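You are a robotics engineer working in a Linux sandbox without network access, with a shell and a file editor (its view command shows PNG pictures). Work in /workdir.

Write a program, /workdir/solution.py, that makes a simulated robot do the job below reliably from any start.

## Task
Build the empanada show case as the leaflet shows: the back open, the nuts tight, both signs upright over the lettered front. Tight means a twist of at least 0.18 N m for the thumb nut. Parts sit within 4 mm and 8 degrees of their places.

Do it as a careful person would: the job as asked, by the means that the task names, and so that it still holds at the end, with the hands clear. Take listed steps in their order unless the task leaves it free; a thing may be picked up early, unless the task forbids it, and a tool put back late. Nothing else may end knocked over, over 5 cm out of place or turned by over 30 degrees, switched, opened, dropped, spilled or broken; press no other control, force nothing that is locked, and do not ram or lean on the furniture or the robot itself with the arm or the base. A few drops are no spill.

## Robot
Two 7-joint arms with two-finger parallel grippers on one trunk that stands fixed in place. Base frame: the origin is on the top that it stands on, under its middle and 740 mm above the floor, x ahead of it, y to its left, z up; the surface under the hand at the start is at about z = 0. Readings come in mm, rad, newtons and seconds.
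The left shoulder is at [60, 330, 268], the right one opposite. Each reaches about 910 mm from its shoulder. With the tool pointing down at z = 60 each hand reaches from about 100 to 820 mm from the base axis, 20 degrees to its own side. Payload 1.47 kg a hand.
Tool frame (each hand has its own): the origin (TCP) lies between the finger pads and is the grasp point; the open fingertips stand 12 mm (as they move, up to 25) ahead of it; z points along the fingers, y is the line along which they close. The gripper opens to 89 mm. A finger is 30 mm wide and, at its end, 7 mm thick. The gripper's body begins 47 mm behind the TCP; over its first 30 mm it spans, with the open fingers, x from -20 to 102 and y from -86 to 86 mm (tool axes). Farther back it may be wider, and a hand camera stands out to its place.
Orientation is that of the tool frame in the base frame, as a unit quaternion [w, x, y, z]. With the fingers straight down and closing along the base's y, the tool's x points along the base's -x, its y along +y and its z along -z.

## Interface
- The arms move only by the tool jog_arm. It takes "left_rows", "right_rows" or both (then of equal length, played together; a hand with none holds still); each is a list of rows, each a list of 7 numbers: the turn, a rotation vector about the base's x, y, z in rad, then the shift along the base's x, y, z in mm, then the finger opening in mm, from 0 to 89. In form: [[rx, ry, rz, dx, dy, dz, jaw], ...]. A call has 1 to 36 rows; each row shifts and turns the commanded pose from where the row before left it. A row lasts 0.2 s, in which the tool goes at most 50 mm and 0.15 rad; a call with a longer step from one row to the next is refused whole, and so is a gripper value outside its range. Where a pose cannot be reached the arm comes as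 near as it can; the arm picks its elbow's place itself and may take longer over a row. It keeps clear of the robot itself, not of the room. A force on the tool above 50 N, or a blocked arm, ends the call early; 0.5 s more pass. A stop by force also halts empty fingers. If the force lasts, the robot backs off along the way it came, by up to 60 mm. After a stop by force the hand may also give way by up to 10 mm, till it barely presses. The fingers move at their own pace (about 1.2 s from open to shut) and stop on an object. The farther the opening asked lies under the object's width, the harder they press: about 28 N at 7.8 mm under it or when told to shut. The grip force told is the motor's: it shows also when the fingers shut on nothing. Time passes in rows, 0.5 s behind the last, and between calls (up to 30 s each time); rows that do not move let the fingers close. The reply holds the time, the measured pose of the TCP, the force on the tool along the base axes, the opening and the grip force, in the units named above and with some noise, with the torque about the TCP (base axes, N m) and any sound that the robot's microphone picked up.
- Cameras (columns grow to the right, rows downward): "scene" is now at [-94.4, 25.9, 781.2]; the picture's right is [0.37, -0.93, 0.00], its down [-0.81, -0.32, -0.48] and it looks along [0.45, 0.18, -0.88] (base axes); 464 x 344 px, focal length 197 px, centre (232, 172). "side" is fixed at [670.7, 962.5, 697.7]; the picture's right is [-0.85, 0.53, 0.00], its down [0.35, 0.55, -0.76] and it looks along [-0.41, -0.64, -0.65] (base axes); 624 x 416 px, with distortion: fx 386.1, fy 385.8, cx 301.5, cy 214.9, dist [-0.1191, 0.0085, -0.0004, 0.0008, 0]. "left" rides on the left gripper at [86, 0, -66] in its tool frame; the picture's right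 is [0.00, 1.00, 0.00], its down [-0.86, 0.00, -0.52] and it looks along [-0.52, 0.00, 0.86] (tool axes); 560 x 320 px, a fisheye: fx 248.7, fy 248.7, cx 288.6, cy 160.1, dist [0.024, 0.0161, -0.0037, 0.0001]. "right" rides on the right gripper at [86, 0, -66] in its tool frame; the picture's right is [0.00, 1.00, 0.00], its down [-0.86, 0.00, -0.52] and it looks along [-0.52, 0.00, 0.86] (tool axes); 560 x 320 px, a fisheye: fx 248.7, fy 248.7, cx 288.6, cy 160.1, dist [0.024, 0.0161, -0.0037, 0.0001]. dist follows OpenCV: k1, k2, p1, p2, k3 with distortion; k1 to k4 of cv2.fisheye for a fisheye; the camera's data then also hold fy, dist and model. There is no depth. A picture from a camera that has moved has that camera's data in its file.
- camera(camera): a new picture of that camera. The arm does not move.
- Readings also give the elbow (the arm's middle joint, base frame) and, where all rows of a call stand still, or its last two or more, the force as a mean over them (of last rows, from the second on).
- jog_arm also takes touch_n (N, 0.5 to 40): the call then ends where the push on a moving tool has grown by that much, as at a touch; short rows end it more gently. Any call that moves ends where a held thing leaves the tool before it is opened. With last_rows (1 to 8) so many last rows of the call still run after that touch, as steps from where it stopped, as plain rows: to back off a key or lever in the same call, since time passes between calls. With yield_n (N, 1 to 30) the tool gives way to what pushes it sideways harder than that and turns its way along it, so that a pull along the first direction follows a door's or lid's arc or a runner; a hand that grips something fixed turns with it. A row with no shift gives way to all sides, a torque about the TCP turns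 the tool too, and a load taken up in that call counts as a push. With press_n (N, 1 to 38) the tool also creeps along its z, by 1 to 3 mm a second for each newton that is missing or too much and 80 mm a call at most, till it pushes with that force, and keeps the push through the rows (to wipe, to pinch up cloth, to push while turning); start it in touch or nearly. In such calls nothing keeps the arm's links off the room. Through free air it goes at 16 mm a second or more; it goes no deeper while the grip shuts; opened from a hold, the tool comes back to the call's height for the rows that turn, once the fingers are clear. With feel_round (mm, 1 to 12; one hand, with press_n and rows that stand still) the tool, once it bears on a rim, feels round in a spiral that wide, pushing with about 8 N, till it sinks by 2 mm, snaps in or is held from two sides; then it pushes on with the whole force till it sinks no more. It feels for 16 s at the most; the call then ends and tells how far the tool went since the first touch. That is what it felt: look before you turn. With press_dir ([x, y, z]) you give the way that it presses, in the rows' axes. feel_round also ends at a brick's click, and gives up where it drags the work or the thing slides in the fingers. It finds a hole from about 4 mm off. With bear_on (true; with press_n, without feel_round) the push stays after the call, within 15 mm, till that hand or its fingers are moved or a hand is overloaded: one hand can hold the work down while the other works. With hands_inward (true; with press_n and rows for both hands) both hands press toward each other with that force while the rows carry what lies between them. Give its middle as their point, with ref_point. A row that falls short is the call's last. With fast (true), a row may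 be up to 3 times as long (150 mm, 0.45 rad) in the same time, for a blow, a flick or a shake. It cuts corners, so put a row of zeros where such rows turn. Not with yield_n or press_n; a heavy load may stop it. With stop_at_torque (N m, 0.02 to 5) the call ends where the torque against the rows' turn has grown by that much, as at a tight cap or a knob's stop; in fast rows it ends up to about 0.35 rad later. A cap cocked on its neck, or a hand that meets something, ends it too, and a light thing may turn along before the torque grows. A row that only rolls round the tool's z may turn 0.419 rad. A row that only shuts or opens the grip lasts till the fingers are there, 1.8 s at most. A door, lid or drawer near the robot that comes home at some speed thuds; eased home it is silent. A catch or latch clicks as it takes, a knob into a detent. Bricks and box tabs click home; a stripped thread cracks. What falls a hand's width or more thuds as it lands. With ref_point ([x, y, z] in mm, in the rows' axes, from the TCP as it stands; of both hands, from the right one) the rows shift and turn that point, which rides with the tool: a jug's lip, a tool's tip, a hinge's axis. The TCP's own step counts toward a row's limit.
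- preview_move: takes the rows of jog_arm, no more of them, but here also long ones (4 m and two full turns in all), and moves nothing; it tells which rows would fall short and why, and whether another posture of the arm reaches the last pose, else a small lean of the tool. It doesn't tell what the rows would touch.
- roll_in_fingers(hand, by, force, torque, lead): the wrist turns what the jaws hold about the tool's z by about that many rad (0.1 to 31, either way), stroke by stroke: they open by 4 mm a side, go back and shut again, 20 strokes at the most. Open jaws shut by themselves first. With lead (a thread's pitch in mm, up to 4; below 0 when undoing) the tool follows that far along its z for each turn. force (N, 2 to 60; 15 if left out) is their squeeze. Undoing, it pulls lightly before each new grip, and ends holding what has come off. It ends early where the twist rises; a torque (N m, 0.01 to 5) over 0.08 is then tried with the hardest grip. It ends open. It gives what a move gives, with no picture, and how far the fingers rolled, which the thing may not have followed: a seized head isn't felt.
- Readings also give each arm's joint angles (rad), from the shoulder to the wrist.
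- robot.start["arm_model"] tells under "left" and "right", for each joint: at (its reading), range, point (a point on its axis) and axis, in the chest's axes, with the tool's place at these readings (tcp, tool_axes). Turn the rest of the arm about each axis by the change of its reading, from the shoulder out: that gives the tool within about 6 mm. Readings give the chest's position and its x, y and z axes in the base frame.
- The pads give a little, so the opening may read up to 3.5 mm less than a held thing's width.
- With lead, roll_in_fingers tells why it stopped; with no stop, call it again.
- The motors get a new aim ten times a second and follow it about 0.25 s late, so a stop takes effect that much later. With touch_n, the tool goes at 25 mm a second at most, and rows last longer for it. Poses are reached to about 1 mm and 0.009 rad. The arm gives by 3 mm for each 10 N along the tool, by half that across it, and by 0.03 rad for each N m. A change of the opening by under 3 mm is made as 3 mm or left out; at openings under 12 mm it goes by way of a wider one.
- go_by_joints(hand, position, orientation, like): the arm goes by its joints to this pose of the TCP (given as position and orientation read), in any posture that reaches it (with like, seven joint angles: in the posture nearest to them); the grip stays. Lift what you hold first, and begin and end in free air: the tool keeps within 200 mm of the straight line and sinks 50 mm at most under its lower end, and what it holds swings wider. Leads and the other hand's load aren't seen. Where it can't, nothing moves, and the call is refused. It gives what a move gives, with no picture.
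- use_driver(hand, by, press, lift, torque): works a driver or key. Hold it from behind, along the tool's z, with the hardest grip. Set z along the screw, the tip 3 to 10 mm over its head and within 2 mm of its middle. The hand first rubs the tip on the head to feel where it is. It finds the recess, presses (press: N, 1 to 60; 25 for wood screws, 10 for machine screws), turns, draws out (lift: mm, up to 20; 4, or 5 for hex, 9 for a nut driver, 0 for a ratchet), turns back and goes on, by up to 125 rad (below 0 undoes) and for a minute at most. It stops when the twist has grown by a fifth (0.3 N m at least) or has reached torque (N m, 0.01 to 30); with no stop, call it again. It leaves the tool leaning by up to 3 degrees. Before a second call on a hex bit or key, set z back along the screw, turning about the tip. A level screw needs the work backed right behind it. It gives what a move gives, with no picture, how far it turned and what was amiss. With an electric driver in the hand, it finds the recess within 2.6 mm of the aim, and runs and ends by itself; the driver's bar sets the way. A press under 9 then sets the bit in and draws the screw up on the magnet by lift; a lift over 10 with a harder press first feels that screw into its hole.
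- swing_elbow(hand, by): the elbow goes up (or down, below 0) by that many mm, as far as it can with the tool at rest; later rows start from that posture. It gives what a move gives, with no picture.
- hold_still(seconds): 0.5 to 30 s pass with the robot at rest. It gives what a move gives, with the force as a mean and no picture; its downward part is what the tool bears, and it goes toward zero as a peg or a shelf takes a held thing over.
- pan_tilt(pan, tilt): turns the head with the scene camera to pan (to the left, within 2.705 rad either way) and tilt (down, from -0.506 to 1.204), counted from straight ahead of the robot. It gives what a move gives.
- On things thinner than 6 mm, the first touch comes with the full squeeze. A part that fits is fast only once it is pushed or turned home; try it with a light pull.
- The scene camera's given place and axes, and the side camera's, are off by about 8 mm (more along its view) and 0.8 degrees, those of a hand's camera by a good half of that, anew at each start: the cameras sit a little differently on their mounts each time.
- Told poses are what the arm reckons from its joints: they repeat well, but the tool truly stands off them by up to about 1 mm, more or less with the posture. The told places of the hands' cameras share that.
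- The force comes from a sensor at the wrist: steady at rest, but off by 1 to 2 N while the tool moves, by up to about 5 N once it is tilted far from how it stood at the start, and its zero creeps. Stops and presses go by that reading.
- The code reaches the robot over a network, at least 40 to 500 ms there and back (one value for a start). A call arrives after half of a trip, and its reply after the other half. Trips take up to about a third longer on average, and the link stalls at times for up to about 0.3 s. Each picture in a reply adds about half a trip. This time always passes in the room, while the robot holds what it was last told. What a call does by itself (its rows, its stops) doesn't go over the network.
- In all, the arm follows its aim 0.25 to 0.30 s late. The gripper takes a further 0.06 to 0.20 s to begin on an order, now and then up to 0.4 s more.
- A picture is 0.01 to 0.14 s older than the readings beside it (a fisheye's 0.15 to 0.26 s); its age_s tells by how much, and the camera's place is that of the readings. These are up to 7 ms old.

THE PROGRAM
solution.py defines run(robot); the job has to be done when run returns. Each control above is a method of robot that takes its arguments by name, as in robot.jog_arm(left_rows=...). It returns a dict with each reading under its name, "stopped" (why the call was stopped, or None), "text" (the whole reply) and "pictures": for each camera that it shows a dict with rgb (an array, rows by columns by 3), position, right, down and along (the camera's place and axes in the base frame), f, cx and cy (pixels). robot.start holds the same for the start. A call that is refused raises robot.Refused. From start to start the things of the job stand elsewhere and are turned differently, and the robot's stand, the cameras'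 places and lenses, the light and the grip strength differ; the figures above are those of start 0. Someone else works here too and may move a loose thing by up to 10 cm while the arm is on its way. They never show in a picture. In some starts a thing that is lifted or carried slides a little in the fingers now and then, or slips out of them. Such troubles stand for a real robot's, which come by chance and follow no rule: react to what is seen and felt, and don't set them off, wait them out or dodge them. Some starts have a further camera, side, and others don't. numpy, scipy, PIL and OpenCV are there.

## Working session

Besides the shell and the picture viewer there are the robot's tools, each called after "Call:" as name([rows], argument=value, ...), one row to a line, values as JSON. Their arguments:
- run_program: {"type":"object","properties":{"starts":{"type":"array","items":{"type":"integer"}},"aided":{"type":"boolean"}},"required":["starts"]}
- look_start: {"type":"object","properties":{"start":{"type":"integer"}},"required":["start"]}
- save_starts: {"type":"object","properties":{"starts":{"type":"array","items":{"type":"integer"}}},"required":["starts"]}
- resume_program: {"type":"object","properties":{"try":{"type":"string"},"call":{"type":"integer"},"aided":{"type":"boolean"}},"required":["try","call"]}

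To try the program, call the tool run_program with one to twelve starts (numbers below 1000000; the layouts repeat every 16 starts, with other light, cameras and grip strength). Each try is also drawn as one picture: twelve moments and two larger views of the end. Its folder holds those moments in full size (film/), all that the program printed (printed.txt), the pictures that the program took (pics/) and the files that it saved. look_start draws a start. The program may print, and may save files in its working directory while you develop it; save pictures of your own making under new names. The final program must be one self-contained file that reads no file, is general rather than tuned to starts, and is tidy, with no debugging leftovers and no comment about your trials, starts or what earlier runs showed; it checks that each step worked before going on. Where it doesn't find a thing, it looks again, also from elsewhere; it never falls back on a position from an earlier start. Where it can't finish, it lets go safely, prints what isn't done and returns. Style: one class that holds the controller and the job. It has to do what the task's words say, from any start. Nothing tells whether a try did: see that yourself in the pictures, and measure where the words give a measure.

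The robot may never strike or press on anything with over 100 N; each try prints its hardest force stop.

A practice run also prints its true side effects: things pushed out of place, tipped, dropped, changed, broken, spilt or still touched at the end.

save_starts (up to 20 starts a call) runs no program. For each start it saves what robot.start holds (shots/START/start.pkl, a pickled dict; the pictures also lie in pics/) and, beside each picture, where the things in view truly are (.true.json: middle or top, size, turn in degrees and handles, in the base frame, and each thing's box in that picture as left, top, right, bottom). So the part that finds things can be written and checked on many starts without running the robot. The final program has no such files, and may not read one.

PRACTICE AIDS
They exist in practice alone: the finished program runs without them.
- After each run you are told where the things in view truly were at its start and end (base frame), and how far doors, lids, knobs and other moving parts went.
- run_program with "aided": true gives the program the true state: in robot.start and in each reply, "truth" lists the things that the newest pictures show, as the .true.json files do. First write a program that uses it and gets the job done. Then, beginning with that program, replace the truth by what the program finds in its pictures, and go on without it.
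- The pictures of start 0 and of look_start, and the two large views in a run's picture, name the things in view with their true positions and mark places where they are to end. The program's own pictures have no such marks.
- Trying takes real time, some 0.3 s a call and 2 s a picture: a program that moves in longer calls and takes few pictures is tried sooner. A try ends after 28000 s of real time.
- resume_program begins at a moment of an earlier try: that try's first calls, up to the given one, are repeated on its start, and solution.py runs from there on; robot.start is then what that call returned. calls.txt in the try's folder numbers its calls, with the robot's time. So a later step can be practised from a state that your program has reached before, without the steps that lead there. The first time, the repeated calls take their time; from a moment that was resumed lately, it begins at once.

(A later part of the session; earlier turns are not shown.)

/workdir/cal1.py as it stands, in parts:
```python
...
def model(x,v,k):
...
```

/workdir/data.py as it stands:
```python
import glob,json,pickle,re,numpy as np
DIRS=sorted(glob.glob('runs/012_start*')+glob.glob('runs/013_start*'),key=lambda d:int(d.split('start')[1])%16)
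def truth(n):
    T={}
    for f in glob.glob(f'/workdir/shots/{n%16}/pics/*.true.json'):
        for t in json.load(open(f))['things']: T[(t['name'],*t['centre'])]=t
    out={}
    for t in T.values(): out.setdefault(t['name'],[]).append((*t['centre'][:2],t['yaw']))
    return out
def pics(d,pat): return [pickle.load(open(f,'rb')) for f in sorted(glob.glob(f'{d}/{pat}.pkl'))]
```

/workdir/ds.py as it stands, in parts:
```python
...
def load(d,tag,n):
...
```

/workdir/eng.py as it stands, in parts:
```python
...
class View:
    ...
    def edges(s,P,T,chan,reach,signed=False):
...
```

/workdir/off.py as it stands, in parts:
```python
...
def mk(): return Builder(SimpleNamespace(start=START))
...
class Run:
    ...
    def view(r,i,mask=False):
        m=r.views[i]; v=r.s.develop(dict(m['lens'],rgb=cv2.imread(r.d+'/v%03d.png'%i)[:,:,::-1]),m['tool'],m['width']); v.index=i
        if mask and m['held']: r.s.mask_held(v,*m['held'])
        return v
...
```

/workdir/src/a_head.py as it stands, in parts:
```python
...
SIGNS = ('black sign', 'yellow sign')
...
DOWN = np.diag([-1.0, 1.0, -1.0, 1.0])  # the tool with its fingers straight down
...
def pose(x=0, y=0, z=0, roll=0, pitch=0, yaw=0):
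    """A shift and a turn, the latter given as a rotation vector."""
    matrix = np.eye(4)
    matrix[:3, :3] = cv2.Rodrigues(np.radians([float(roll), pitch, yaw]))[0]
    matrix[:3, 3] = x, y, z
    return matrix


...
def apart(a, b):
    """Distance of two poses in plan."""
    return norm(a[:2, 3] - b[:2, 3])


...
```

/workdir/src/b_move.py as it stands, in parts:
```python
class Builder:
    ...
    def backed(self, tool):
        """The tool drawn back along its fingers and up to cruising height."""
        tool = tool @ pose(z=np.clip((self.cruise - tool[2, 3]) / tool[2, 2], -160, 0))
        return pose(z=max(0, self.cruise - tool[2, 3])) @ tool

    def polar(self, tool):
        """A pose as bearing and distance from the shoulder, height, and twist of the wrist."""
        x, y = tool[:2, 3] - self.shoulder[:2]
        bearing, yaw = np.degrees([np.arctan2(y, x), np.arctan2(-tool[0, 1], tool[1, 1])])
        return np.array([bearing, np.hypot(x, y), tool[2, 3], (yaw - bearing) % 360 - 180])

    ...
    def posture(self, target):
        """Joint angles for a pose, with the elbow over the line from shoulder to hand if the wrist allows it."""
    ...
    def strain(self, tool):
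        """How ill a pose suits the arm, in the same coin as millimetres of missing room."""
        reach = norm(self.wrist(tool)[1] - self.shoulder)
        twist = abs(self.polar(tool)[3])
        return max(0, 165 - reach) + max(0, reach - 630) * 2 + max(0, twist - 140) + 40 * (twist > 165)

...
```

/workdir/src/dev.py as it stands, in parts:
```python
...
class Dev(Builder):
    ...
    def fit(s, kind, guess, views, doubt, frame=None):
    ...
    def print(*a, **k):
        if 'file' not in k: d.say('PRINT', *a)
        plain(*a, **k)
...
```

```bash
cd /workdir && ./lg runs/038_start130/log.txt | awk '$1>575 && $1<672' | grep -v -E " go_b | prev " | cut -c1-200; ls runs/038_start130/*.png | head -3;  ls runs/038_start130/film | head -20
```

```text
 576.5 8 [470.8 27.4 315.5] tw36 e429 w 65.2 F [-0.6 0.5 -0.9] T [-0.08,0.02,0.08]
 576.5 take black sign [352. 27.2 3. ] slant 90 
 580.2 chose [314. 27.2 26.7] slant 37 twist 50 room 11 berth 71 strain 0
 581.4 fit#160 black sign v80 q1.00 [355. 27.6] d [3. 0.4 0. ] vs truth [-0. 0.6 0. ] 0.0 z0 tilt 90/90
 583.6 7 [293.9 28.3 56.1] tw52 e560 w 65.2 F [-0.4 0.5 -1.7] T [-0.05,-0.18,-0.03]
 584.7 fit#161 black sign v81 q0.97 [354.3 26.9] d [-0.7 -0.7 -0.2] vs truth [-0.7 -0. 0. ] -0.2 z0 tilt 90/90
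 585.7 1 [293.5 27.9 56.2] tw52 e560 w 65.2 F [-0.5 0.1 -1.6] T [-0.01,-0.19,0.0]
 587.9 8 t5 [317.1 27.4 29.6] tw50 e549 w 65.2 F [-0.2 0.1 -1.3] T [0.0,-0.13,0.01]
 590.0 7 t1.5 [317. 26.9 25.3] tw50 e548 w 65.2 F [-0.2 0.3 -1.1] T [-0.01,-0.14,0.01] stop 7: TOUCH
 591.0 1 [317.1 26.9 25.8] tw50 e548 w 65.2 F [-0.5 -0.1 -1.6] T [0.02,-0.2,0.03]
 592.8 1 [317.2 26.8 27. ] tw50 e548 w 56.0 F [-0.5 0.7 1.2] T [0.01,-0.17,0.0]
 594.5 5 [316.8 27.3 52.5] tw50 e557 w 56.0 F [-0.3 0. -1.7] T [0.01,-0.17,0.01]
 596.5 7 [220. 27.1 315.3] tw62 e539 w 56.0 F [-0.4 -0.3 -1.3] T [0.04,-0.16,0.03]
 596.5 stand black sign 
 606.7 8 [333.5 155.8 315.1] case[72.6 -65. ] tw47 e526 w 56.0 F [-0.2 -0.5 -0.7] T [0.09,-0.04,0.01]
 609.0 8 [365. 314.4 315. ] case[-82. -17.6] tw33 e525 w 56.0 F [-0.3 -0.6 -0.4] T [0.08,-0.03,-0.02]
 611.2 8 [317.6 458.8 314.8] tw18 e501 w 56.0 F [-0.8 0. 0.1] T [-0.01,-0.09,0.08]
 611.2 chose [317.1 458.7 64.6] slant 53 twist 18 room 31 berth 182 strain 0
 613.2 6 [317.3 458.5 109.8] tw18 e443 w 56.0 F [-0.2 0.4 -0.1] T [-0.07,-0.02,0.08]
 617.2 17 t2 [317.2 458.6 45.5] tw18 e413 w 56.0 F [-0.6 0.1 0.2] T [-0.02,-0.06,0.07]
 617.2 PRINT black sign: the black sign met no table
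 619.5 8 [407. 548.8 315.8] tw13 e435 w 56.0 F [-0.3 -0.8 -0.3] T [0.02,0.01,-0.03]
 619.5 stand black sign 
 631.1 5 [391.7 541.3 315.7] tw28 e463 w 56.0 F [-0.7 -0.4 -0.2] T [0.0,-0.04,0.06]
 632.4 swin {'by': 200} [391.7 541.3 315.4] tw28 e499 [1.888,-0.541,-2.428,1.323,0.14,2.208,0.618] w 56.0 F [-0.4 -0.5 0. ] T [0.03,-0.03,0.01] left hand out of reach,approached as far as the arm can:
 634.1 5 [375.4 532.7 315.2] tw42 e529 w 56.0 F [-0.7 -0.3 -0.5] T [-0.04,-0.03,0.06]
 635.8 5 [360.1 525.6 315. ] tw57 e551 w 56.0 F [-0.4 -0.2 -0.3] T [-0.01,-0.02,0.03]
 635.8 chose [360. 525. 64.6] slant 53 twist 57 room 22 berth 233 strain 0
 637.7 6 [360.6 525. 110. ] tw57 e514 w 56.0 F [-0.4 -0.4 -0.5] T [-0.03,-0.01,0.04]
 641.8 17 t2 [360.1 525. 45.3] tw57 e486 w 56.0 F [-1. -0.3 -0.8] T [-0.07,-0.07,0.1]
 641.8 PRINT black sign: the black sign met no table
 644.0 8 [359.4 652.5 316.2] tw43 e487 w 56.0 F [-0.7 -0.2 -0.9] T [-0.09,-0.04,0.06]
 644.0 stand black sign 
 655.3 4 [365.2 608.7 316.5] tw48 e515 w 56.0 F [-0.6 -0.1 -0.7] T [-0.07,-0.03,0.06]
 656.8 4 [364.8 566.3 315.9] tw52 e536 w 56.0 F [-0.2 -0.4 -0.4] T [-0.02,0.01,0.01]
 658.2 4 [360.1 525.7 316.1] tw57 e552 w 56.0 F [-0.9 -0.2 -0.5] T [-0.04,-0.06,0.1]
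 658.2 chose [360. 525. 64.6] slant 53 twist 57 room 22 berth 233 strain 0
 660.2 6 [360.5 524.9 111. ] tw57 e515 w 56.0 F [-0.8 -0.3 0.2] T [0.06,-0.06,0.08]
 664.6 17 t2 [360.3 525.6 47.8] tw57 e487 w 56.0 F [-0.6 -0.2 0.3] T [-0.07,-0.02,0.07] stop 17: TOUCH
 665.8 1 [360.3 525.6 47.8] tw57 e487 w 65.2 F [-0.5 -0.5 -0.3] T [-0.01,-0.03,0.05]
 667.0 3 [360.5 548.9 65.9] tw54 e486 w 64.8 F [-0.7 -0.6 0.1] T [0.05,-0.06,0.07]
 669.1 7 [359.2 677.6 315. ] tw41 e464 w 65.2 F [-0.6 -0.4 0.3] T [0.07,-0.03,0.06]
 669.9 1 [359.6 677.3 314.7] tw41 e464 w 64.8 F [-0.8 -0.2 -0.1] T [-0.02,-0.06,0.09]
 669.9 survey black sign v82
runs/038_start130/film.png
runs/038_start130/v000.png
runs/038_start130/v001.png
00_0s.png
01_46s.png
02_99s.png
03_145s.png
04_209s.png
05_269s.png
06_384s.png
07_475s.png
08_665s.png
09_917s.png
10_1016s.png
11_1155s.png
```

```bash
cd /workdir && for f in runs/*/log.txt; do awk -v f=$f '/DROP/{d=$1} /PRINT.*left the fingers/{ if ($1-d>12) {print f, $0; print "      ", prev; n=1} } /TILTED/{if(n==1){print "      ",$0}} /=====/{n=0} {if ($0 ~ /jog_/) prev=substr($0,1,170)}' $f; done | sed -E 's/  +/ /g' | cut -c1-200 | head -120
```

```text
runs/014_start0/log.txt 184.0 PRINT tray: the tray left the fingers
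 184.0 jog_ 4 [ 389.3 -111.3 40. ] tw-59 j3 0.04 w 76.0 F [-0.1 -0.3 -0.2] T [0.03, -0.02, 0.0] left joints allow a turn about the tool's z of: [2.618, -4.712] sto
runs/014_start0/log.txt 254.5 PRINT tray: the tray left the fingers
 254.5 jog_ 11 [419.1 7.5 314.2] tw-63 j3 0.03 w 76.0 F [ 0.3 -0.1 -0.2] T [0.02, 0.05, -0.01] left joints allow a turn about the tool's z of: [1.92, -4.014] heard
runs/015_start2/log.txt 254.1 PRINT post: the post left the fingers
 254.1 jog_ 20 [324.5 322. 314.5] case[-92.1 -56.3] tw95 j3 -0.35 w 14.4 F [ 0.5 -0.2 0.1] T [0.04, 0.08, 0.02] stopped in row 19: the held thing left the tool
runs/016_start33/log.txt 818.8 PRINT nut: the nut left the fingers
 818.8 jog_ 7 [259.7 152.4 277. ] tw-138 j3 -0.01 w 16.8 F [ 0.8 -0.6 0. ] T [0.09, 0.07, 0.02] heard: thud stopped in row 7: the held thing left the tool
runs/016_start33/log.txt 902.1 PRINT nut: the nut left the fingers
 902.1 jog_ 7 {'touch_n': 2} [382.4 476.7 37.9] tw137 j3 -0.50 w 16.8 F [ 0.8 -0.1 0. ] T [-0.03, 0.09, 0.05] stopped in row 5: the held thing left the tool
runs/018_start49/log.txt 190.1 PRINT tray: the tray left the fingers
 190.1 jog_ 11 [414. 23.3 315.7] tw131 j3 -0.08 w 75.6 F [-0.3 -0.2 0. ] T [0.05, -0.06, 0.0] heard: thud stopped in row 6: the held thing left the tool
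runs/018_start49/log.txt 485.4 PRINT short pane: the short pane left the fingers
 485.4 jog_ 17 [402.8 301.8 314.9] case[-109.2 -1.3] tw9 j3 0.18 w 0.0 F [ 0.5 0.1 -0.2] T [0.01, 0.08, 0.01] heard: thud stopped in row 17: the held thing left th
 513.8 PRINT TILTED short pane [384.0, 351.0, 25.0] case [-158.5 -18.7 25. ] 67 [0.0, 51.0]
 698.5 PRINT TILTED short pane [385.0, 359.0, 24.0] case [-166.3 -17.7 24. ] 78 [8.0, 39.0]
 905.5 PRINT TILTED short pane [385.0, 362.0, 22.0] case [-169.5 -17. 22. ] 83 [8.0, 35.0]
 905.5 PRINT TILTED short pane [128.0, 569.0, 67.0] case [-385.1 -266.8 67. ] 4 [8.0, 126.0]
runs/018_start49/log.txt 1080.7 PRINT short pane: the short pane left the fingers
 1080.7 jog_ 36 [202.7 562.4 315.4] tw10 j3 0.02 w 0.0 F [ 0.2 -0.1 -0.1] T [0.06, 0.04, 0.01] heard: thud stopped in row 7: the held thing left the tool
 1107.8 PRINT TILTED short pane [384.0, 363.0, 22.0] case [-170.5 -18. 22. ] 83 [8.0, 35.0]
 1107.8 PRINT TILTED short pane [553.0, 1414.0, -738.0] case [-1215.1 186.9 -738. ] 90 [-740.0, -736.0]
runs/018_start51/log.txt 207.3 PRINT tray: the tray left the fingers
 207.3 jog_ 5 [395.2 -76.2 43.7] tw-36 j3 0.02 w 76.0 F [ 0.2 0.1 -0.5] T [-0.01, 0.03, -0.01] stopped in row 5: the held thing left the tool
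runs/018_start60/log.txt 601.6 PRINT long pane: the long pane left the fingers
 601.6 jog_ 5 [221. 519.5 313.1] tw-129 j3 -0.04 w 0.0 F [-0.4 -0.1 0.3] T [-0.01, -0.05, -0.01] stopped in row 5: the held thing left the tool
 635.3 PRINT TILTED long pane [165.0, 510.0, 28.0] case [-279.9 -230.4 28. ] 90 [26.0, 30.0]
runs/018_start60/log.txt 734.4 PRINT nut: the nut left the fingers
 734.4 jog_ 4 [259.2 197.4 50.7] tw-146 j3 -0.05 w 16.4 F [0.4 0.1 0.2] T [-0.02, 0.06, 0.0] stopped in row 4: the held thing left the tool
 771.5 PRINT TILTED long pane [165.0, 510.0, 28.0] case [-281. -230.7 28. ] 90 [26.0, 30.0]
runs/018_start61/log.txt 177.8 PRINT tray: the tray left the fingers
 177.8 jog_ 7 [ 369.8 -134. 316.4] tw-41 j3 0.09 w 75.7 F [-0.4 0.3 -0.1] T [-0.03, -0.06, 0.0] heard: thud stopped in row 7: the held thing left the tool
runs/018_start61/log.txt 327.1 PRINT post: the post left the fingers
 327.1 jog_ 11 [396.5 51.2 315.1] tw-56 j3 -0.17 w 14.5 F [-0.5 -0.3 0.4] T [0.07, -0.07, -0.01] heard: thud stopped in row 9: the held thing left the tool
runs/018_start61/log.txt 571.8 PRINT short pane: the short pane left the fingers
 571.8 jog_ 16 [383.6 317.3 315.4] case[-106.1 -0.7] tw-4 j3 0.18 w 0.0 F [-0.1 0.5 0.5] T [-0.06, -0.02, -0.01] heard: thud stopped in row 16: the held thing lef
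 598.3 PRINT TILTED short pane [378.0, 340.0, 51.0] case [-127.9 -8.9 51. ] 32 [0.0, 102.0]
 720.1 PRINT TILTED short pane [378.0, 340.0, 51.0] case [-127.7 -9.2 51. ] 32 [0.0, 102.0]
runs/028_start43/log.txt 194.2 PRINT tray: the tray left the fingers
 194.2 jog_ 5 [342.6 -81.2 43. ] tw-47 j3 -0.00 w 75.7 F [ 0.6 0.1 -0.1] T [-0.01, 0.1, -0.01] stopped in row 5: the held thing left the tool
runs/028_start43/log.txt 359.2 PRINT nut: the nut left the fingers
 359.2 jog_ 4 [133. 156.7 52.4] tw37 j3 0.15 w 16.8 F [ 0.4 -0.4 -0.4] T [0.04, 0.08, 0.0] stopped in row 4: the held thing left the tool
runs/028_start43/log.txt 688.2 PRINT post: the post left the fingers
 688.2 jog_ 16 [420.8 139. 314.8] case[93.2 60.8] tw100 j3 -0.30 w 14.4 F [ 0.5 -0.6 -0.5] T [0.07, 0.07, -0.01] heard: thud stopped in row 10: the held thing left t
runs/028_start51/log.txt 214.7 PRINT tray: the tray left the fingers
 214.7 jog_ 7 [394.2 -75.9 227.1] tw-35 j3 0.05 w 75.6 F [ 0.3 0.3 -0.2] T [-0.04, 0.04, -0.02] stopped in row 5: the held thing left the tool
runs/030_start69/log.txt 275.8 PRINT post: the post left the fingers
 275.8 jog_ 6 [ 197.6 -112.2 238.7] tw-34 j3 0.07 w 14.4 F [1.9 0.6 0.2] T [0.01, 0.17, -0.23] stopped in row 4: the held thing left the tool
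 340.4 TILTED slotted post [266.0, -152.0, 12.0] case [ 362.4 -124.6 12. ] 90 [0.0, 24.0]
runs/033_start81/log.txt 684.9 PRINT TROUBLE the nut left the fingers
 684.9 jog_ 8 [273.8 225.8 189. ] case[ -34.6 -132.9] tw-65 j3 0.11 w 14.3 F [ 0.2 -0.6 -1.2] T [-0.11, 0.03, -0.05] stopped in row 5: the held thing left the tool
runs/033_start84/log.txt 100.1 PRINT tray: the tray left the fingers
 100.1 jog_ 7 [ 364.4 -116.1 230.3] tw-40 j3 0.07 w 75.9 F [0.3 0.1 0.4] T [-0.02, 0.05, -0.01] stopped in row 5: the held thing left the tool
 253.2 TILTED warming tray [176.0, 179.0, 36.0] case [ -5.5 -214.5 36. ] 159 [0.0, 73.0]
 253.2 TILTED black flavour sign [132.0, 103.0, 30.0] case [ 61.5 -271.3 30. ] 7 [8.0, 52.0]
 253.2 TILTED yellow flavour sign [179.0, 113.0, 30.0] case [ 60. -223.2 30. ] 7 [8.0, 52.0]
runs/033_start87/log.txt 197.3 PRINT nut: the nut left the fingers
 197.3 jog_ 8 [219.9 278.7 168.9] tw137 j3 0.02 w 16.5 F [-0.1 1. 0. ] T [-0.07, -0.03, 0.04] stopped in row 4: the held thing left the tool
 270.5 TILTED thumb nut [142.0, 266.0, 7.0] case [ -88.6 -239.4 7. ] 180 [0.0, 13.0]
 375.6 TILTED thumb nut [141.0, 266.0, 7.0] case [ -88.7 -240.3 7. ] 180 [0.0, 13.0]
runs/033_start87/log.txt 534.2 PRINT nut: the nut left the fingers
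 534.2 jog_ 7 [ 298.7 -122. 220.3] tw115 j3 0.06 w 16.5 F [0.6 0.1 0.5] T [0.0, 0.09, 0.0] heard: thud stopped in row 5: the held thing left the tool
 604.2 TILTED thumb nut [201.0, -201.0, 7.0] case [ 381.5 -259.1 7. ] 180 [0.0, 13.0]
runs/035_start114/log.txt 1343.5 PRINT nut: the nut left the fingers
 1343.5 jog_ 7 [ 300.6 -150.1 316.1] tw-87 j3 0.10 w 16.5 F [-0.6 0.1 -1. ] T [-0.02, -0.09, 0.02] heard: thud stopped in row 7: the held thing left the tool
 1405.6 TILTED thumb nut [294.0, -195.0, 7.0] case [ 419.5 -137.2 7. ] 180 [0.0, 13.0]
runs/035_start115/log.txt 661.8 PRINT post: the post left the fingers
 661.8 jog_ 19 [334.8 -41.7 313.9] tw83 j3 -0.08 w 14.3 F [-0.1 0.2 -0.3] T [-0.06, 0.01, 0.01] heard: thud stopped in row 6: the held thing left the tool
runs/035_start117/log.txt 413.2 PRINT nut: the nut left the fingers
 413.2 jog_ 7 [243.4 370.8 220. ] tw3 j3 -0.02 w 16.9 F [ 0. 0.5 -0.3] T [-0.06, 0.01, 0.01] heard: thud stopped in row 5: the held thing left the tool
 480.0 TILTED thumb nut [221.0, 387.0, 13.0] case [-172.5 -202. 13. ] 90 [-4.0, 30.0]
runs/035_start119/log.txt 198.0 PRINT tray: the tray left the fingers
 198.0 jog_ 7 [ 424.8 -136.6 315.6] tw-28 j3 0.06 w 76.0 F [0.5 0.9 0.7] T [-0.13, 0.07, 0.01] heard: thud stopped in row 7: the held thing left the tool
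runs/038_start126/log.txt 1063.8 PRINT short pane: the short pane left the fingers
 1063.8 jog_ 4 [134.6 565.8 167.5] tw23 e509 j3 -0.33 w 24.1 F [-0.1 -0.5 0. ] T [0.07, -0.02, 0.01] heard: thud
 1255.9 TILTED short pane [135.0, 570.0, 81.0] case [-356.2 -263.8 81. ] 90 [26.0, 135.0]
 1255.9 TILTED short pane [130.0, 572.0, 67.0] case [-358.2 -268.9 67. ] 4 [8.0, 126.0]
 1442.0 TILTED short pane [135.0, 570.0, 81.0] case [-356.3 -263.7 81. ] 90 [26.0, 135.0]
 1442.0 TILTED short pane [130.0, 572.0, 67.0] case [-358.3 -268.7 67. ] 4 [8.0, 126.0]
 1632.4 TILTED short pane [135.0, 570.0, 81.0] case [-356.4 -263.6 81. ] 90 [26.0, 135.0]
 1632.4 TILTED short pane [130.0, 573.0, 67.0] case [-359.4 -268.6 67. ] 4 [8.0, 126.0]
runs/038_start134/log.txt 620.1 PRINT post: the post left the fingers
 620.1 jog_ 5 [ 112.5 -101.6 305.3] tw81 e566 j3 0.13 w 14.5 F [-1. 0.2 0. ] T [-0.04, -0.16, 0.0] stopped in row 5: the held thing left the tool
 680.5 TILTED slotted post [82.0, -25.0, 16.0] case [ 203.3 -328.2 16. ] 90 [0.0, 32.0]
```

View /workdir/runs/038_start125/film.png

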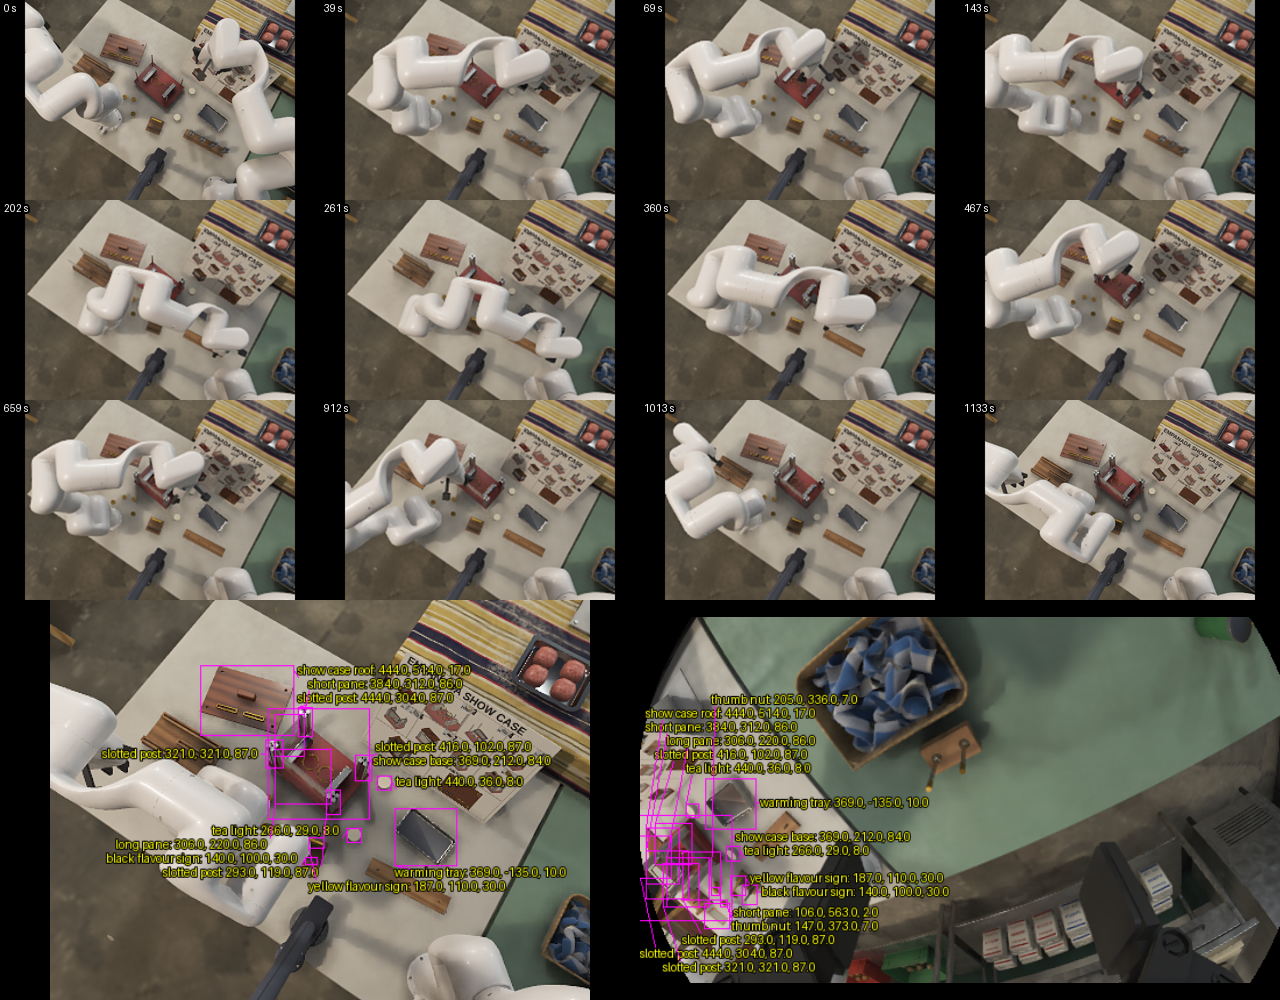

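```bash
cd /workdir && cat > t8.py <<'E'
from off import *
s=mk(); print(np.array(s.model['range']))
for name,tool in [('near%d %d'%(y,side),pose(-112,y,2)@pose(yaw=180)@pose(pitch=sl)@pose(yaw=side)@DOWN) for y in (520,600,680) for sl in (44,57) for side in (90,-90)]+[('left%d %d'%(x,side),pose(x,822,2)@pose(yaw=90)@pose(pitch=sl)@pose(yaw=side)@DOWN) for x in (60,200) for sl in (44,) for side in (90,-90)]:
    print(name,tool[:3,2],'tw%.0f'%s.polar(tool)[3],'strain %.0f'%s.strain(tool),s.posture(tool), 'back', s.posture(s.backed(tool)), '%.0f'%s.strain(s.backed(tool)))
E
python3 t8.py; ls shots | head -30 | tr '\n' ' '; cat show.py
```

```text
[[-3.05  3.05]
 [-2.02  2.06]
 [-3.05  3.05]
 [-0.05  3.16]
 [-3.05  3.05]
 [-1.66  3.11]
 [-3.05  3.05]]
near520 90 [ 0.69 -0.   -0.72] tw-42 strain 0 [-2.6   0.34 -0.    2.45  0.42  1.08 -1.37] back [-2.76  0.11  0.    1.72  0.29  2.03 -1.16] 0
near520 -90 [ 0.69 -0.   -0.72] tw138 strain 0 [-2.6   0.34  0.    2.45  0.42  1.08  1.77] back [-2.76  0.11  0.    1.72  0.29  2.03  1.98] 0
near520 90 [ 0.84 -0.   -0.54] tw-42 strain 0 [-2.66  0.53  0.    2.27  0.42  1.31 -1.41] back [-2.82  0.35  0.    1.49  0.35  2.24 -1.17] 0
near520 -90 [ 0.84 -0.   -0.54] tw138 strain 0 [-2.66  0.53  0.    2.27  0.42  1.31  1.74] back [-2.82  0.35  0.    1.49  0.35  2.24  1.97] 0
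near600 90 [ 0.69 -0.   -0.72] tw-33 strain 0 [-2.44  0.44 -0.    2.28  0.53  1.11 -1.27] back [-2.63  0.23  0.    1.58  0.39  2.01 -1.02] 0
near600 -90 [ 0.69 -0.   -0.72] tw147 strain 7 [-2.44  0.44  0.    2.28  0.53  1.11  1.87] back [-2.63  0.23  0.    1.58  0.39  2.01  2.13] 0
near600 90 [ 0.84 -0.   -0.54] tw-33 strain 0 [-2.5   0.61  0.    2.11  0.54  1.35 -1.32] back [-2.69  0.47  0.    1.33  0.48  2.23 -1.01] 0
near600 -90 [ 0.84 -0.   -0.54] tw147 strain 7 [-2.5   0.61  0.    2.11  0.54  1.35  1.82] back [-2.69  0.47  0.    1.33  0.48  2.23  2.13] 0
near680 90 [ 0.69 -0.   -0.72] tw-26 strain 0 [-2.31  0.56  0.    2.07  0.59  1.16 -1.17] back [-2.51  0.39  0.    1.36  0.47  2.01 -0.88] 0
near680 -90 [ 0.69 -0.   -0.72] tw154 strain 14 [-2.31  0.56  0.    2.08  0.59  1.16  1.97] back [-2.51  0.39  0.    1.36  0.47  2.01  2.26] 1
near680 90 [ 0.84 -0.   -0.54] tw-26 strain 0 [-2.38  0.72 -0.    1.9   0.63  1.4  -1.22] back [-2.59  0.64  0.    1.08  0.6   2.24 -0.84] 0
near680 -90 [ 0.84 -0.   -0.54] tw154 strain 14 [-2.38  0.72  0.    1.9   0.63  1.4   1.93] back [-2.59  0.64 -0.    1.08  0.6   2.24  2.3 ] 0
left60 90 [-0.   -0.69 -0.72] tw-90 strain 0 [-1.57  1.07 -0.    1.1  -0.    1.74 -1.57] back [-1.57  1.    0.    0.4  -0.    2.4  -1.57] 284
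left60 -90 [-0.   -0.69 -0.72] tw90 strain 0 [-1.57  1.07 -0.    1.1  -0.    1.74  1.57] back [-1.57  1.    0.    0.4  -0.    2.4   1.57] 284
left200 90 [-0.   -0.69 -0.72] tw-74 strain 0 [-1.37  1.15  0.    0.96  0.14  1.79 -1.39] back [-1.46  1.01  0.21  0.4   0.05  2.36 -1.25] 304
left200 -90 [-0.   -0.69 -0.72] tw106 strain 0 [-1.37  1.15  0.    0.96  0.14  1.79  1.75] back [-1.46  1.01  0.21  0.4   0.05  2.36  1.89] 304
0 1 10 11 12 13 14 15 2 3 4 5 6 7 8 9 import sys,cv2,numpy as np
# show.py out cols scale files...   (hand pictures are turned upright)
out,cols,sc=sys.argv[1],int(sys.argv[2]),float(sys.argv[3])
ims=[]
for f in sys.argv[4:]:
    i=cv2.imread(f)
    if i.shape[:2]==(320,560): i=i[::-1,::-1]
    i=cv2.resize(i,None,fx=sc,fy=sc,interpolation=cv2.INTER_CUBIC)
    cv2.putText(i,f.split('/')[-1][:-4],(5,16),0,0.55,(0,255,255),1)
    ims.append(i)
h=max(i.shape[0] for i in ims); w=max(i.shape[1] for i in ims)
M=np.zeros(((len(ims)+cols-1)//cols*h,cols*w,3),np.uint8)
for k,i in enumerate(ims): M[(k//cols)*h:(k//cols)*h+i.shape[0],(k%cols)*w:(k%cols)*w+i.shape[1]]=i
cv2.imwrite(out,M)
```

```bash
cd /workdir && cat > t9.py <<'E'
import pickle,cv2,numpy as np
ims=[]
for n in range(16):
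    S=pickle.load(open('shots/%d/start.pkl'%n,'rb')); p=S['pictures']['scene']
    X,Y=np.meshgrid(np.arange(700,-300,-4.),np.arange(950,150,-4.),indexing='ij'); P=np.dstack([X,Y,0*X])-p['position']
    u=P@p['right']/(P@p['along'])*p['f']+p['cx']; v=P@p['down']/(P@p['along'])*p['f']+p['cy']
    im=cv2.remap(p['rgb'][:,:,::-1].copy(),np.float32(u),np.float32(v),1)
    im[(700+80)//4,::4]=(0,0,255); im[::4,(950-790)//4]=(0,0,255)
    ims.append(im)
cv2.imwrite('tmp/edges.png',np.vstack([np.hstack(ims[k:k+8]) for k in (0,8)]))
E
python3 t9.py
```

```text
(no output)
```

View /workdir/tmp/edges.png

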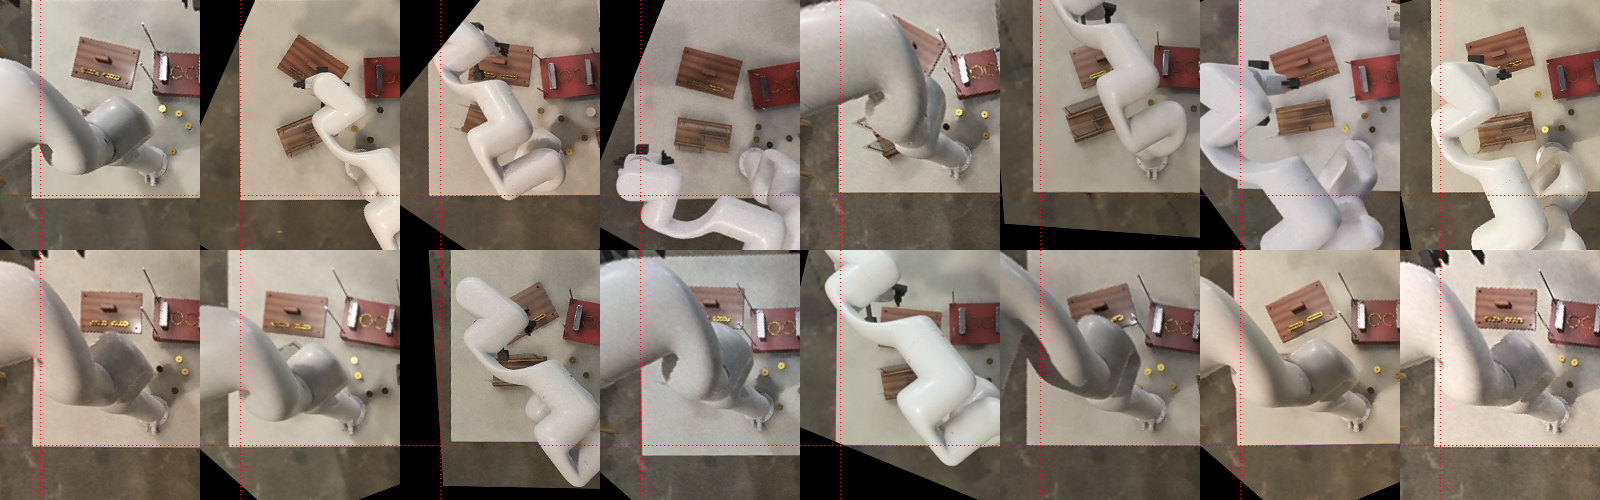

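```bash
cd /workdir && for f in runs/035_*/log.txt runs/038_*/log.txt; do awk '/=====|ALLROUND|END/{ if (last!="") print last; last="" } / fit#.*(pane|sign|tray|roof|post|nut|tea)/{ if ($0 !~ /HELD|rack/) { l=$0; sub(/.*fit#[0-9]* /,"",l); sub(/\[[^]]*\] d/,"",l); sub(/vs truth.*/,"",l); last=l } }' $f; done | sed -E 's/ v[0-9]+//' | awk '{k=$1; if ($2 !~ /^q/) {k=$1 $2; q=$3} else q=$2; a[k]=a[k] " " substr(q,2)} END{for (k in a) print k, a[k]}' | while read k rest; do echo $k $(echo $rest | tr ' ' '\n' | sort -n | head -12); done; grep -h -A1 "fit#.* base" runs/035_*/log.txt | grep -E "fit#.*pane" | sed -E 's/.*(long|short) pane v[0-9]* (q[0-9.]*) \[[^]]*\] d (\[[^]]*\]).*/\1 \2 \3/' | sort | column -c 200
```

```text
nut 0.31 0.38 0.43 0.43 0.43 0.44 0.46 0.48 0.48 0.55 0.57 0.57
tealight 0.78 0.86 0.86 0.86 0.86 0.86 0.86 0.86 0.86 0.88 0.88 0.88
blacksign 0.56 0.70 0.75 0.77 0.79 0.81 0.82 0.85 0.88 0.88 0.91 0.91
shortpane 0.30 0.42 0.43 0.43 0.59 0.61 0.61 0.68 0.72 0.72 0.77 0.78
yellowsign 0.59 0.79 0.79 0.79 0.83 0.83 0.87 0.87 0.89 0.89 0.89 0.94
longpane 0.37 0.46 0.48 0.79 0.79 0.79 0.83 0.84 0.87 0.94 0.95 0.96
roof 0.89 0.94 0.95 0.95 0.96 0.97 0.97 0.98 0.98 0.99 0.99 0.99
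post 0.60 0.74 0.76 0.80 0.80 0.81 0.81 0.82 0.82 0.83 0.83 0.83
tray 0.67 0.69bash: column: command not found
```

```bash
cd /workdir && grep -h -A12 "TORQUE" runs/035_*/log.txt | grep -E "fit#.* nut v" | grep -o -E "q[0-9.]+" | sort | head -8 | tr '\n' ' '; cat > t10.py <<'E'
from off import *
import re
for d in sorted(glob.glob('/workdir/runs/038_*')):
    if not os.path.exists(d+'/log.pkl'): continue
    r=Run(d.split('/')[-1]); s=r.s
    for k,f in enumerate(r.fits):
        if len(f['views'])==8 and f['doubt'] is not None and tuple(f['doubt'][:3])==(3,3,0) and isinstance(f['parts'],str):
            case=r.fits[k-1]['where']; kind=f['kind']; V=[r.view(i) for i in f['views']]
            def votes(g):
                out=[]
                for v in V:
                    w,q=s.fit(kind,g,[v],f['doubt']); out.append('%3.0f%s'%(100*q,'*' if q>0.45 and apart(w,g)<4 else ' '))
                return ''.join(out)+' pooled %.2f'%s.fit(kind,g,V,f['doubt'])[1]
            other=case@pose(yaw=180)@inv(case)@f['guess']
            if kind in ('nut','post') or kind in SIGNS: other=case@np.diag([-1,1,1,1])@inv(case)@f['guess']@np.diag([-1,1,1,1])
            print(d[-3:],'%-11s'%kind,votes(f['guess']),'| other',votes(other) if kind not in('roof','tray') else '')
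E
python3 t10.py
```

```text
q0.57 q0.62 q0.63 q0.63 q0.63 q0.63 q0.63 q0.65 124 long pane    73* 25  23  79* 97* 71* 38  45  pooled 0.37 | other   0   0  14   7  17   9  14   6  pooled 0.07
124 short pane    3  31  35   9   9  96* 88* 21  pooled 0.30 | other   0  22  11   4   0   0   0   0  pooled 0.03
125 long pane    77* 45  22  79* 99* 71* 25  73* pooled 0.46 | other   0   8  17  30  21  17  13   4  pooled 0.07
125 short pane   45  61* 72* 16  34  97* 93* 17  pooled 0.43 | other  18   8   9  10   0   3   0   7  pooled 0.07
128 long pane    74* 48* 43  89* 99* 71* 32  68* pooled 0.48 | other   0   0  12  19  26  15  16  14  pooled 0.07
128 short pane   12  83* 94* 25  13  97*100* 40  pooled 0.43 | other   3  15  12   9  17   0   0   0  pooled 0.03
129 roof         91* 83* 94* 84* 92* 85* 91* 78* pooled 0.86 | other 
129 black sign   82*100* 91*100*100*100* 77* 79  pooled 0.86 | other   8   2  53* 17  62* 19  19  43  pooled 0.17
129 yellow sign  43  53* 91  66* 51* 45  85* 62* pooled 0.43 | other   3   2  11   9  43   9  26   0  pooled 0.06
129 nut          91* 88* 82* 73* 83* 71* 74* 73* pooled 0.77 | other  35   0  41  33   0  52  31  20  pooled 0.27
129 nut          83* 88* 79* 79* 82* 79* 76* 83* pooled 0.81 | other  42  28  25  30   0  41  48*  0  pooled 0.31
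130 roof         92* 83* 90* 83* 85* 74* 97* 82* pooled 0.85 | other 
130 black sign   83*100* 96*100*100* 87* 98* 68* pooled 0.89 | other   3   2  43   9  18  23  38  40  pooled 0.17
130 yellow sign  94*100* 94*100*100*100*100*100* pooled 0.98 | other  10   2  15   9  47*  0  51   0  pooled 0.07
130 nut          92* 89* 86* 65* 86* 79* 71* 80* pooled 0.82 | other  42   0  39  39   0  50  24  21  pooled 0.36
131 tea light    88* 86* 90* 92* 96* 92* 84* 84* pooled 0.90 | other  70  64  66  58  54  58  54  54  pooled 0.45
131 tea light    86* 66* 88* 92* 94* 94* 94* 92* pooled 0.88 | other  86* 88* 96*100* 92* 96* 92* 90* pooled 0.93
131 tray         67* 72* 71* 75  67* 69  63* 81  pooled 0.58 | other 
132 post         86* 91* 96* 78* 87* 92* 77* 88* pooled 0.85 | other  37   0  24  37   0  35  49  24  pooled 0.28
132 post         96* 91* 90* 85* 73* 86* 80* 89* pooled 0.87 | other  83* 92* 84* 92* 93* 76* 93* 76* pooled 0.85
133 roof         90* 83* 95* 84* 95* 75* 96* 80* pooled 0.85 | other 
133 black sign   94*100*100*100*100*100* 77* 64* pooled 0.92 | other  22   2  13   4  10  53  32  53* pooled 0.15
133 yellow sign  98*100* 89* 87*100*100* 96*100* pooled 0.88 | other   5  11  38  11  39   4  53   0  pooled 0.08
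133 nut          89* 88* 89* 67* 77* 85* 68* 77* pooled 0.81 | other  49   0  47* 55*  0  47  26  38  pooled 0.37
133 nut          82* 88* 71* 61* 70* 82* 77* 89* pooled 0.79 | other  39  18  25  41   0  52  42   0  pooled 0.35
134 post         94* 78* 93* 78* 85* 78* 80* 89* pooled 0.84 | other  32   0  29  46*  0  52* 27  28  pooled 0.33
135 tea light    98* 78* 86* 88* 92* 84* 84* 88* pooled 0.87 | other  70  66  70* 70  50  60  50* 56  pooled 0.45
135 tea light    96* 92* 88* 92* 90* 88* 88* 88* pooled 0.83 | other  94* 92* 94* 96* 92* 90* 88* 84* pooled 0.87
135 tray         64* 81  71* 66  85* 70  82* 82* pooled 0.63 | other 
```

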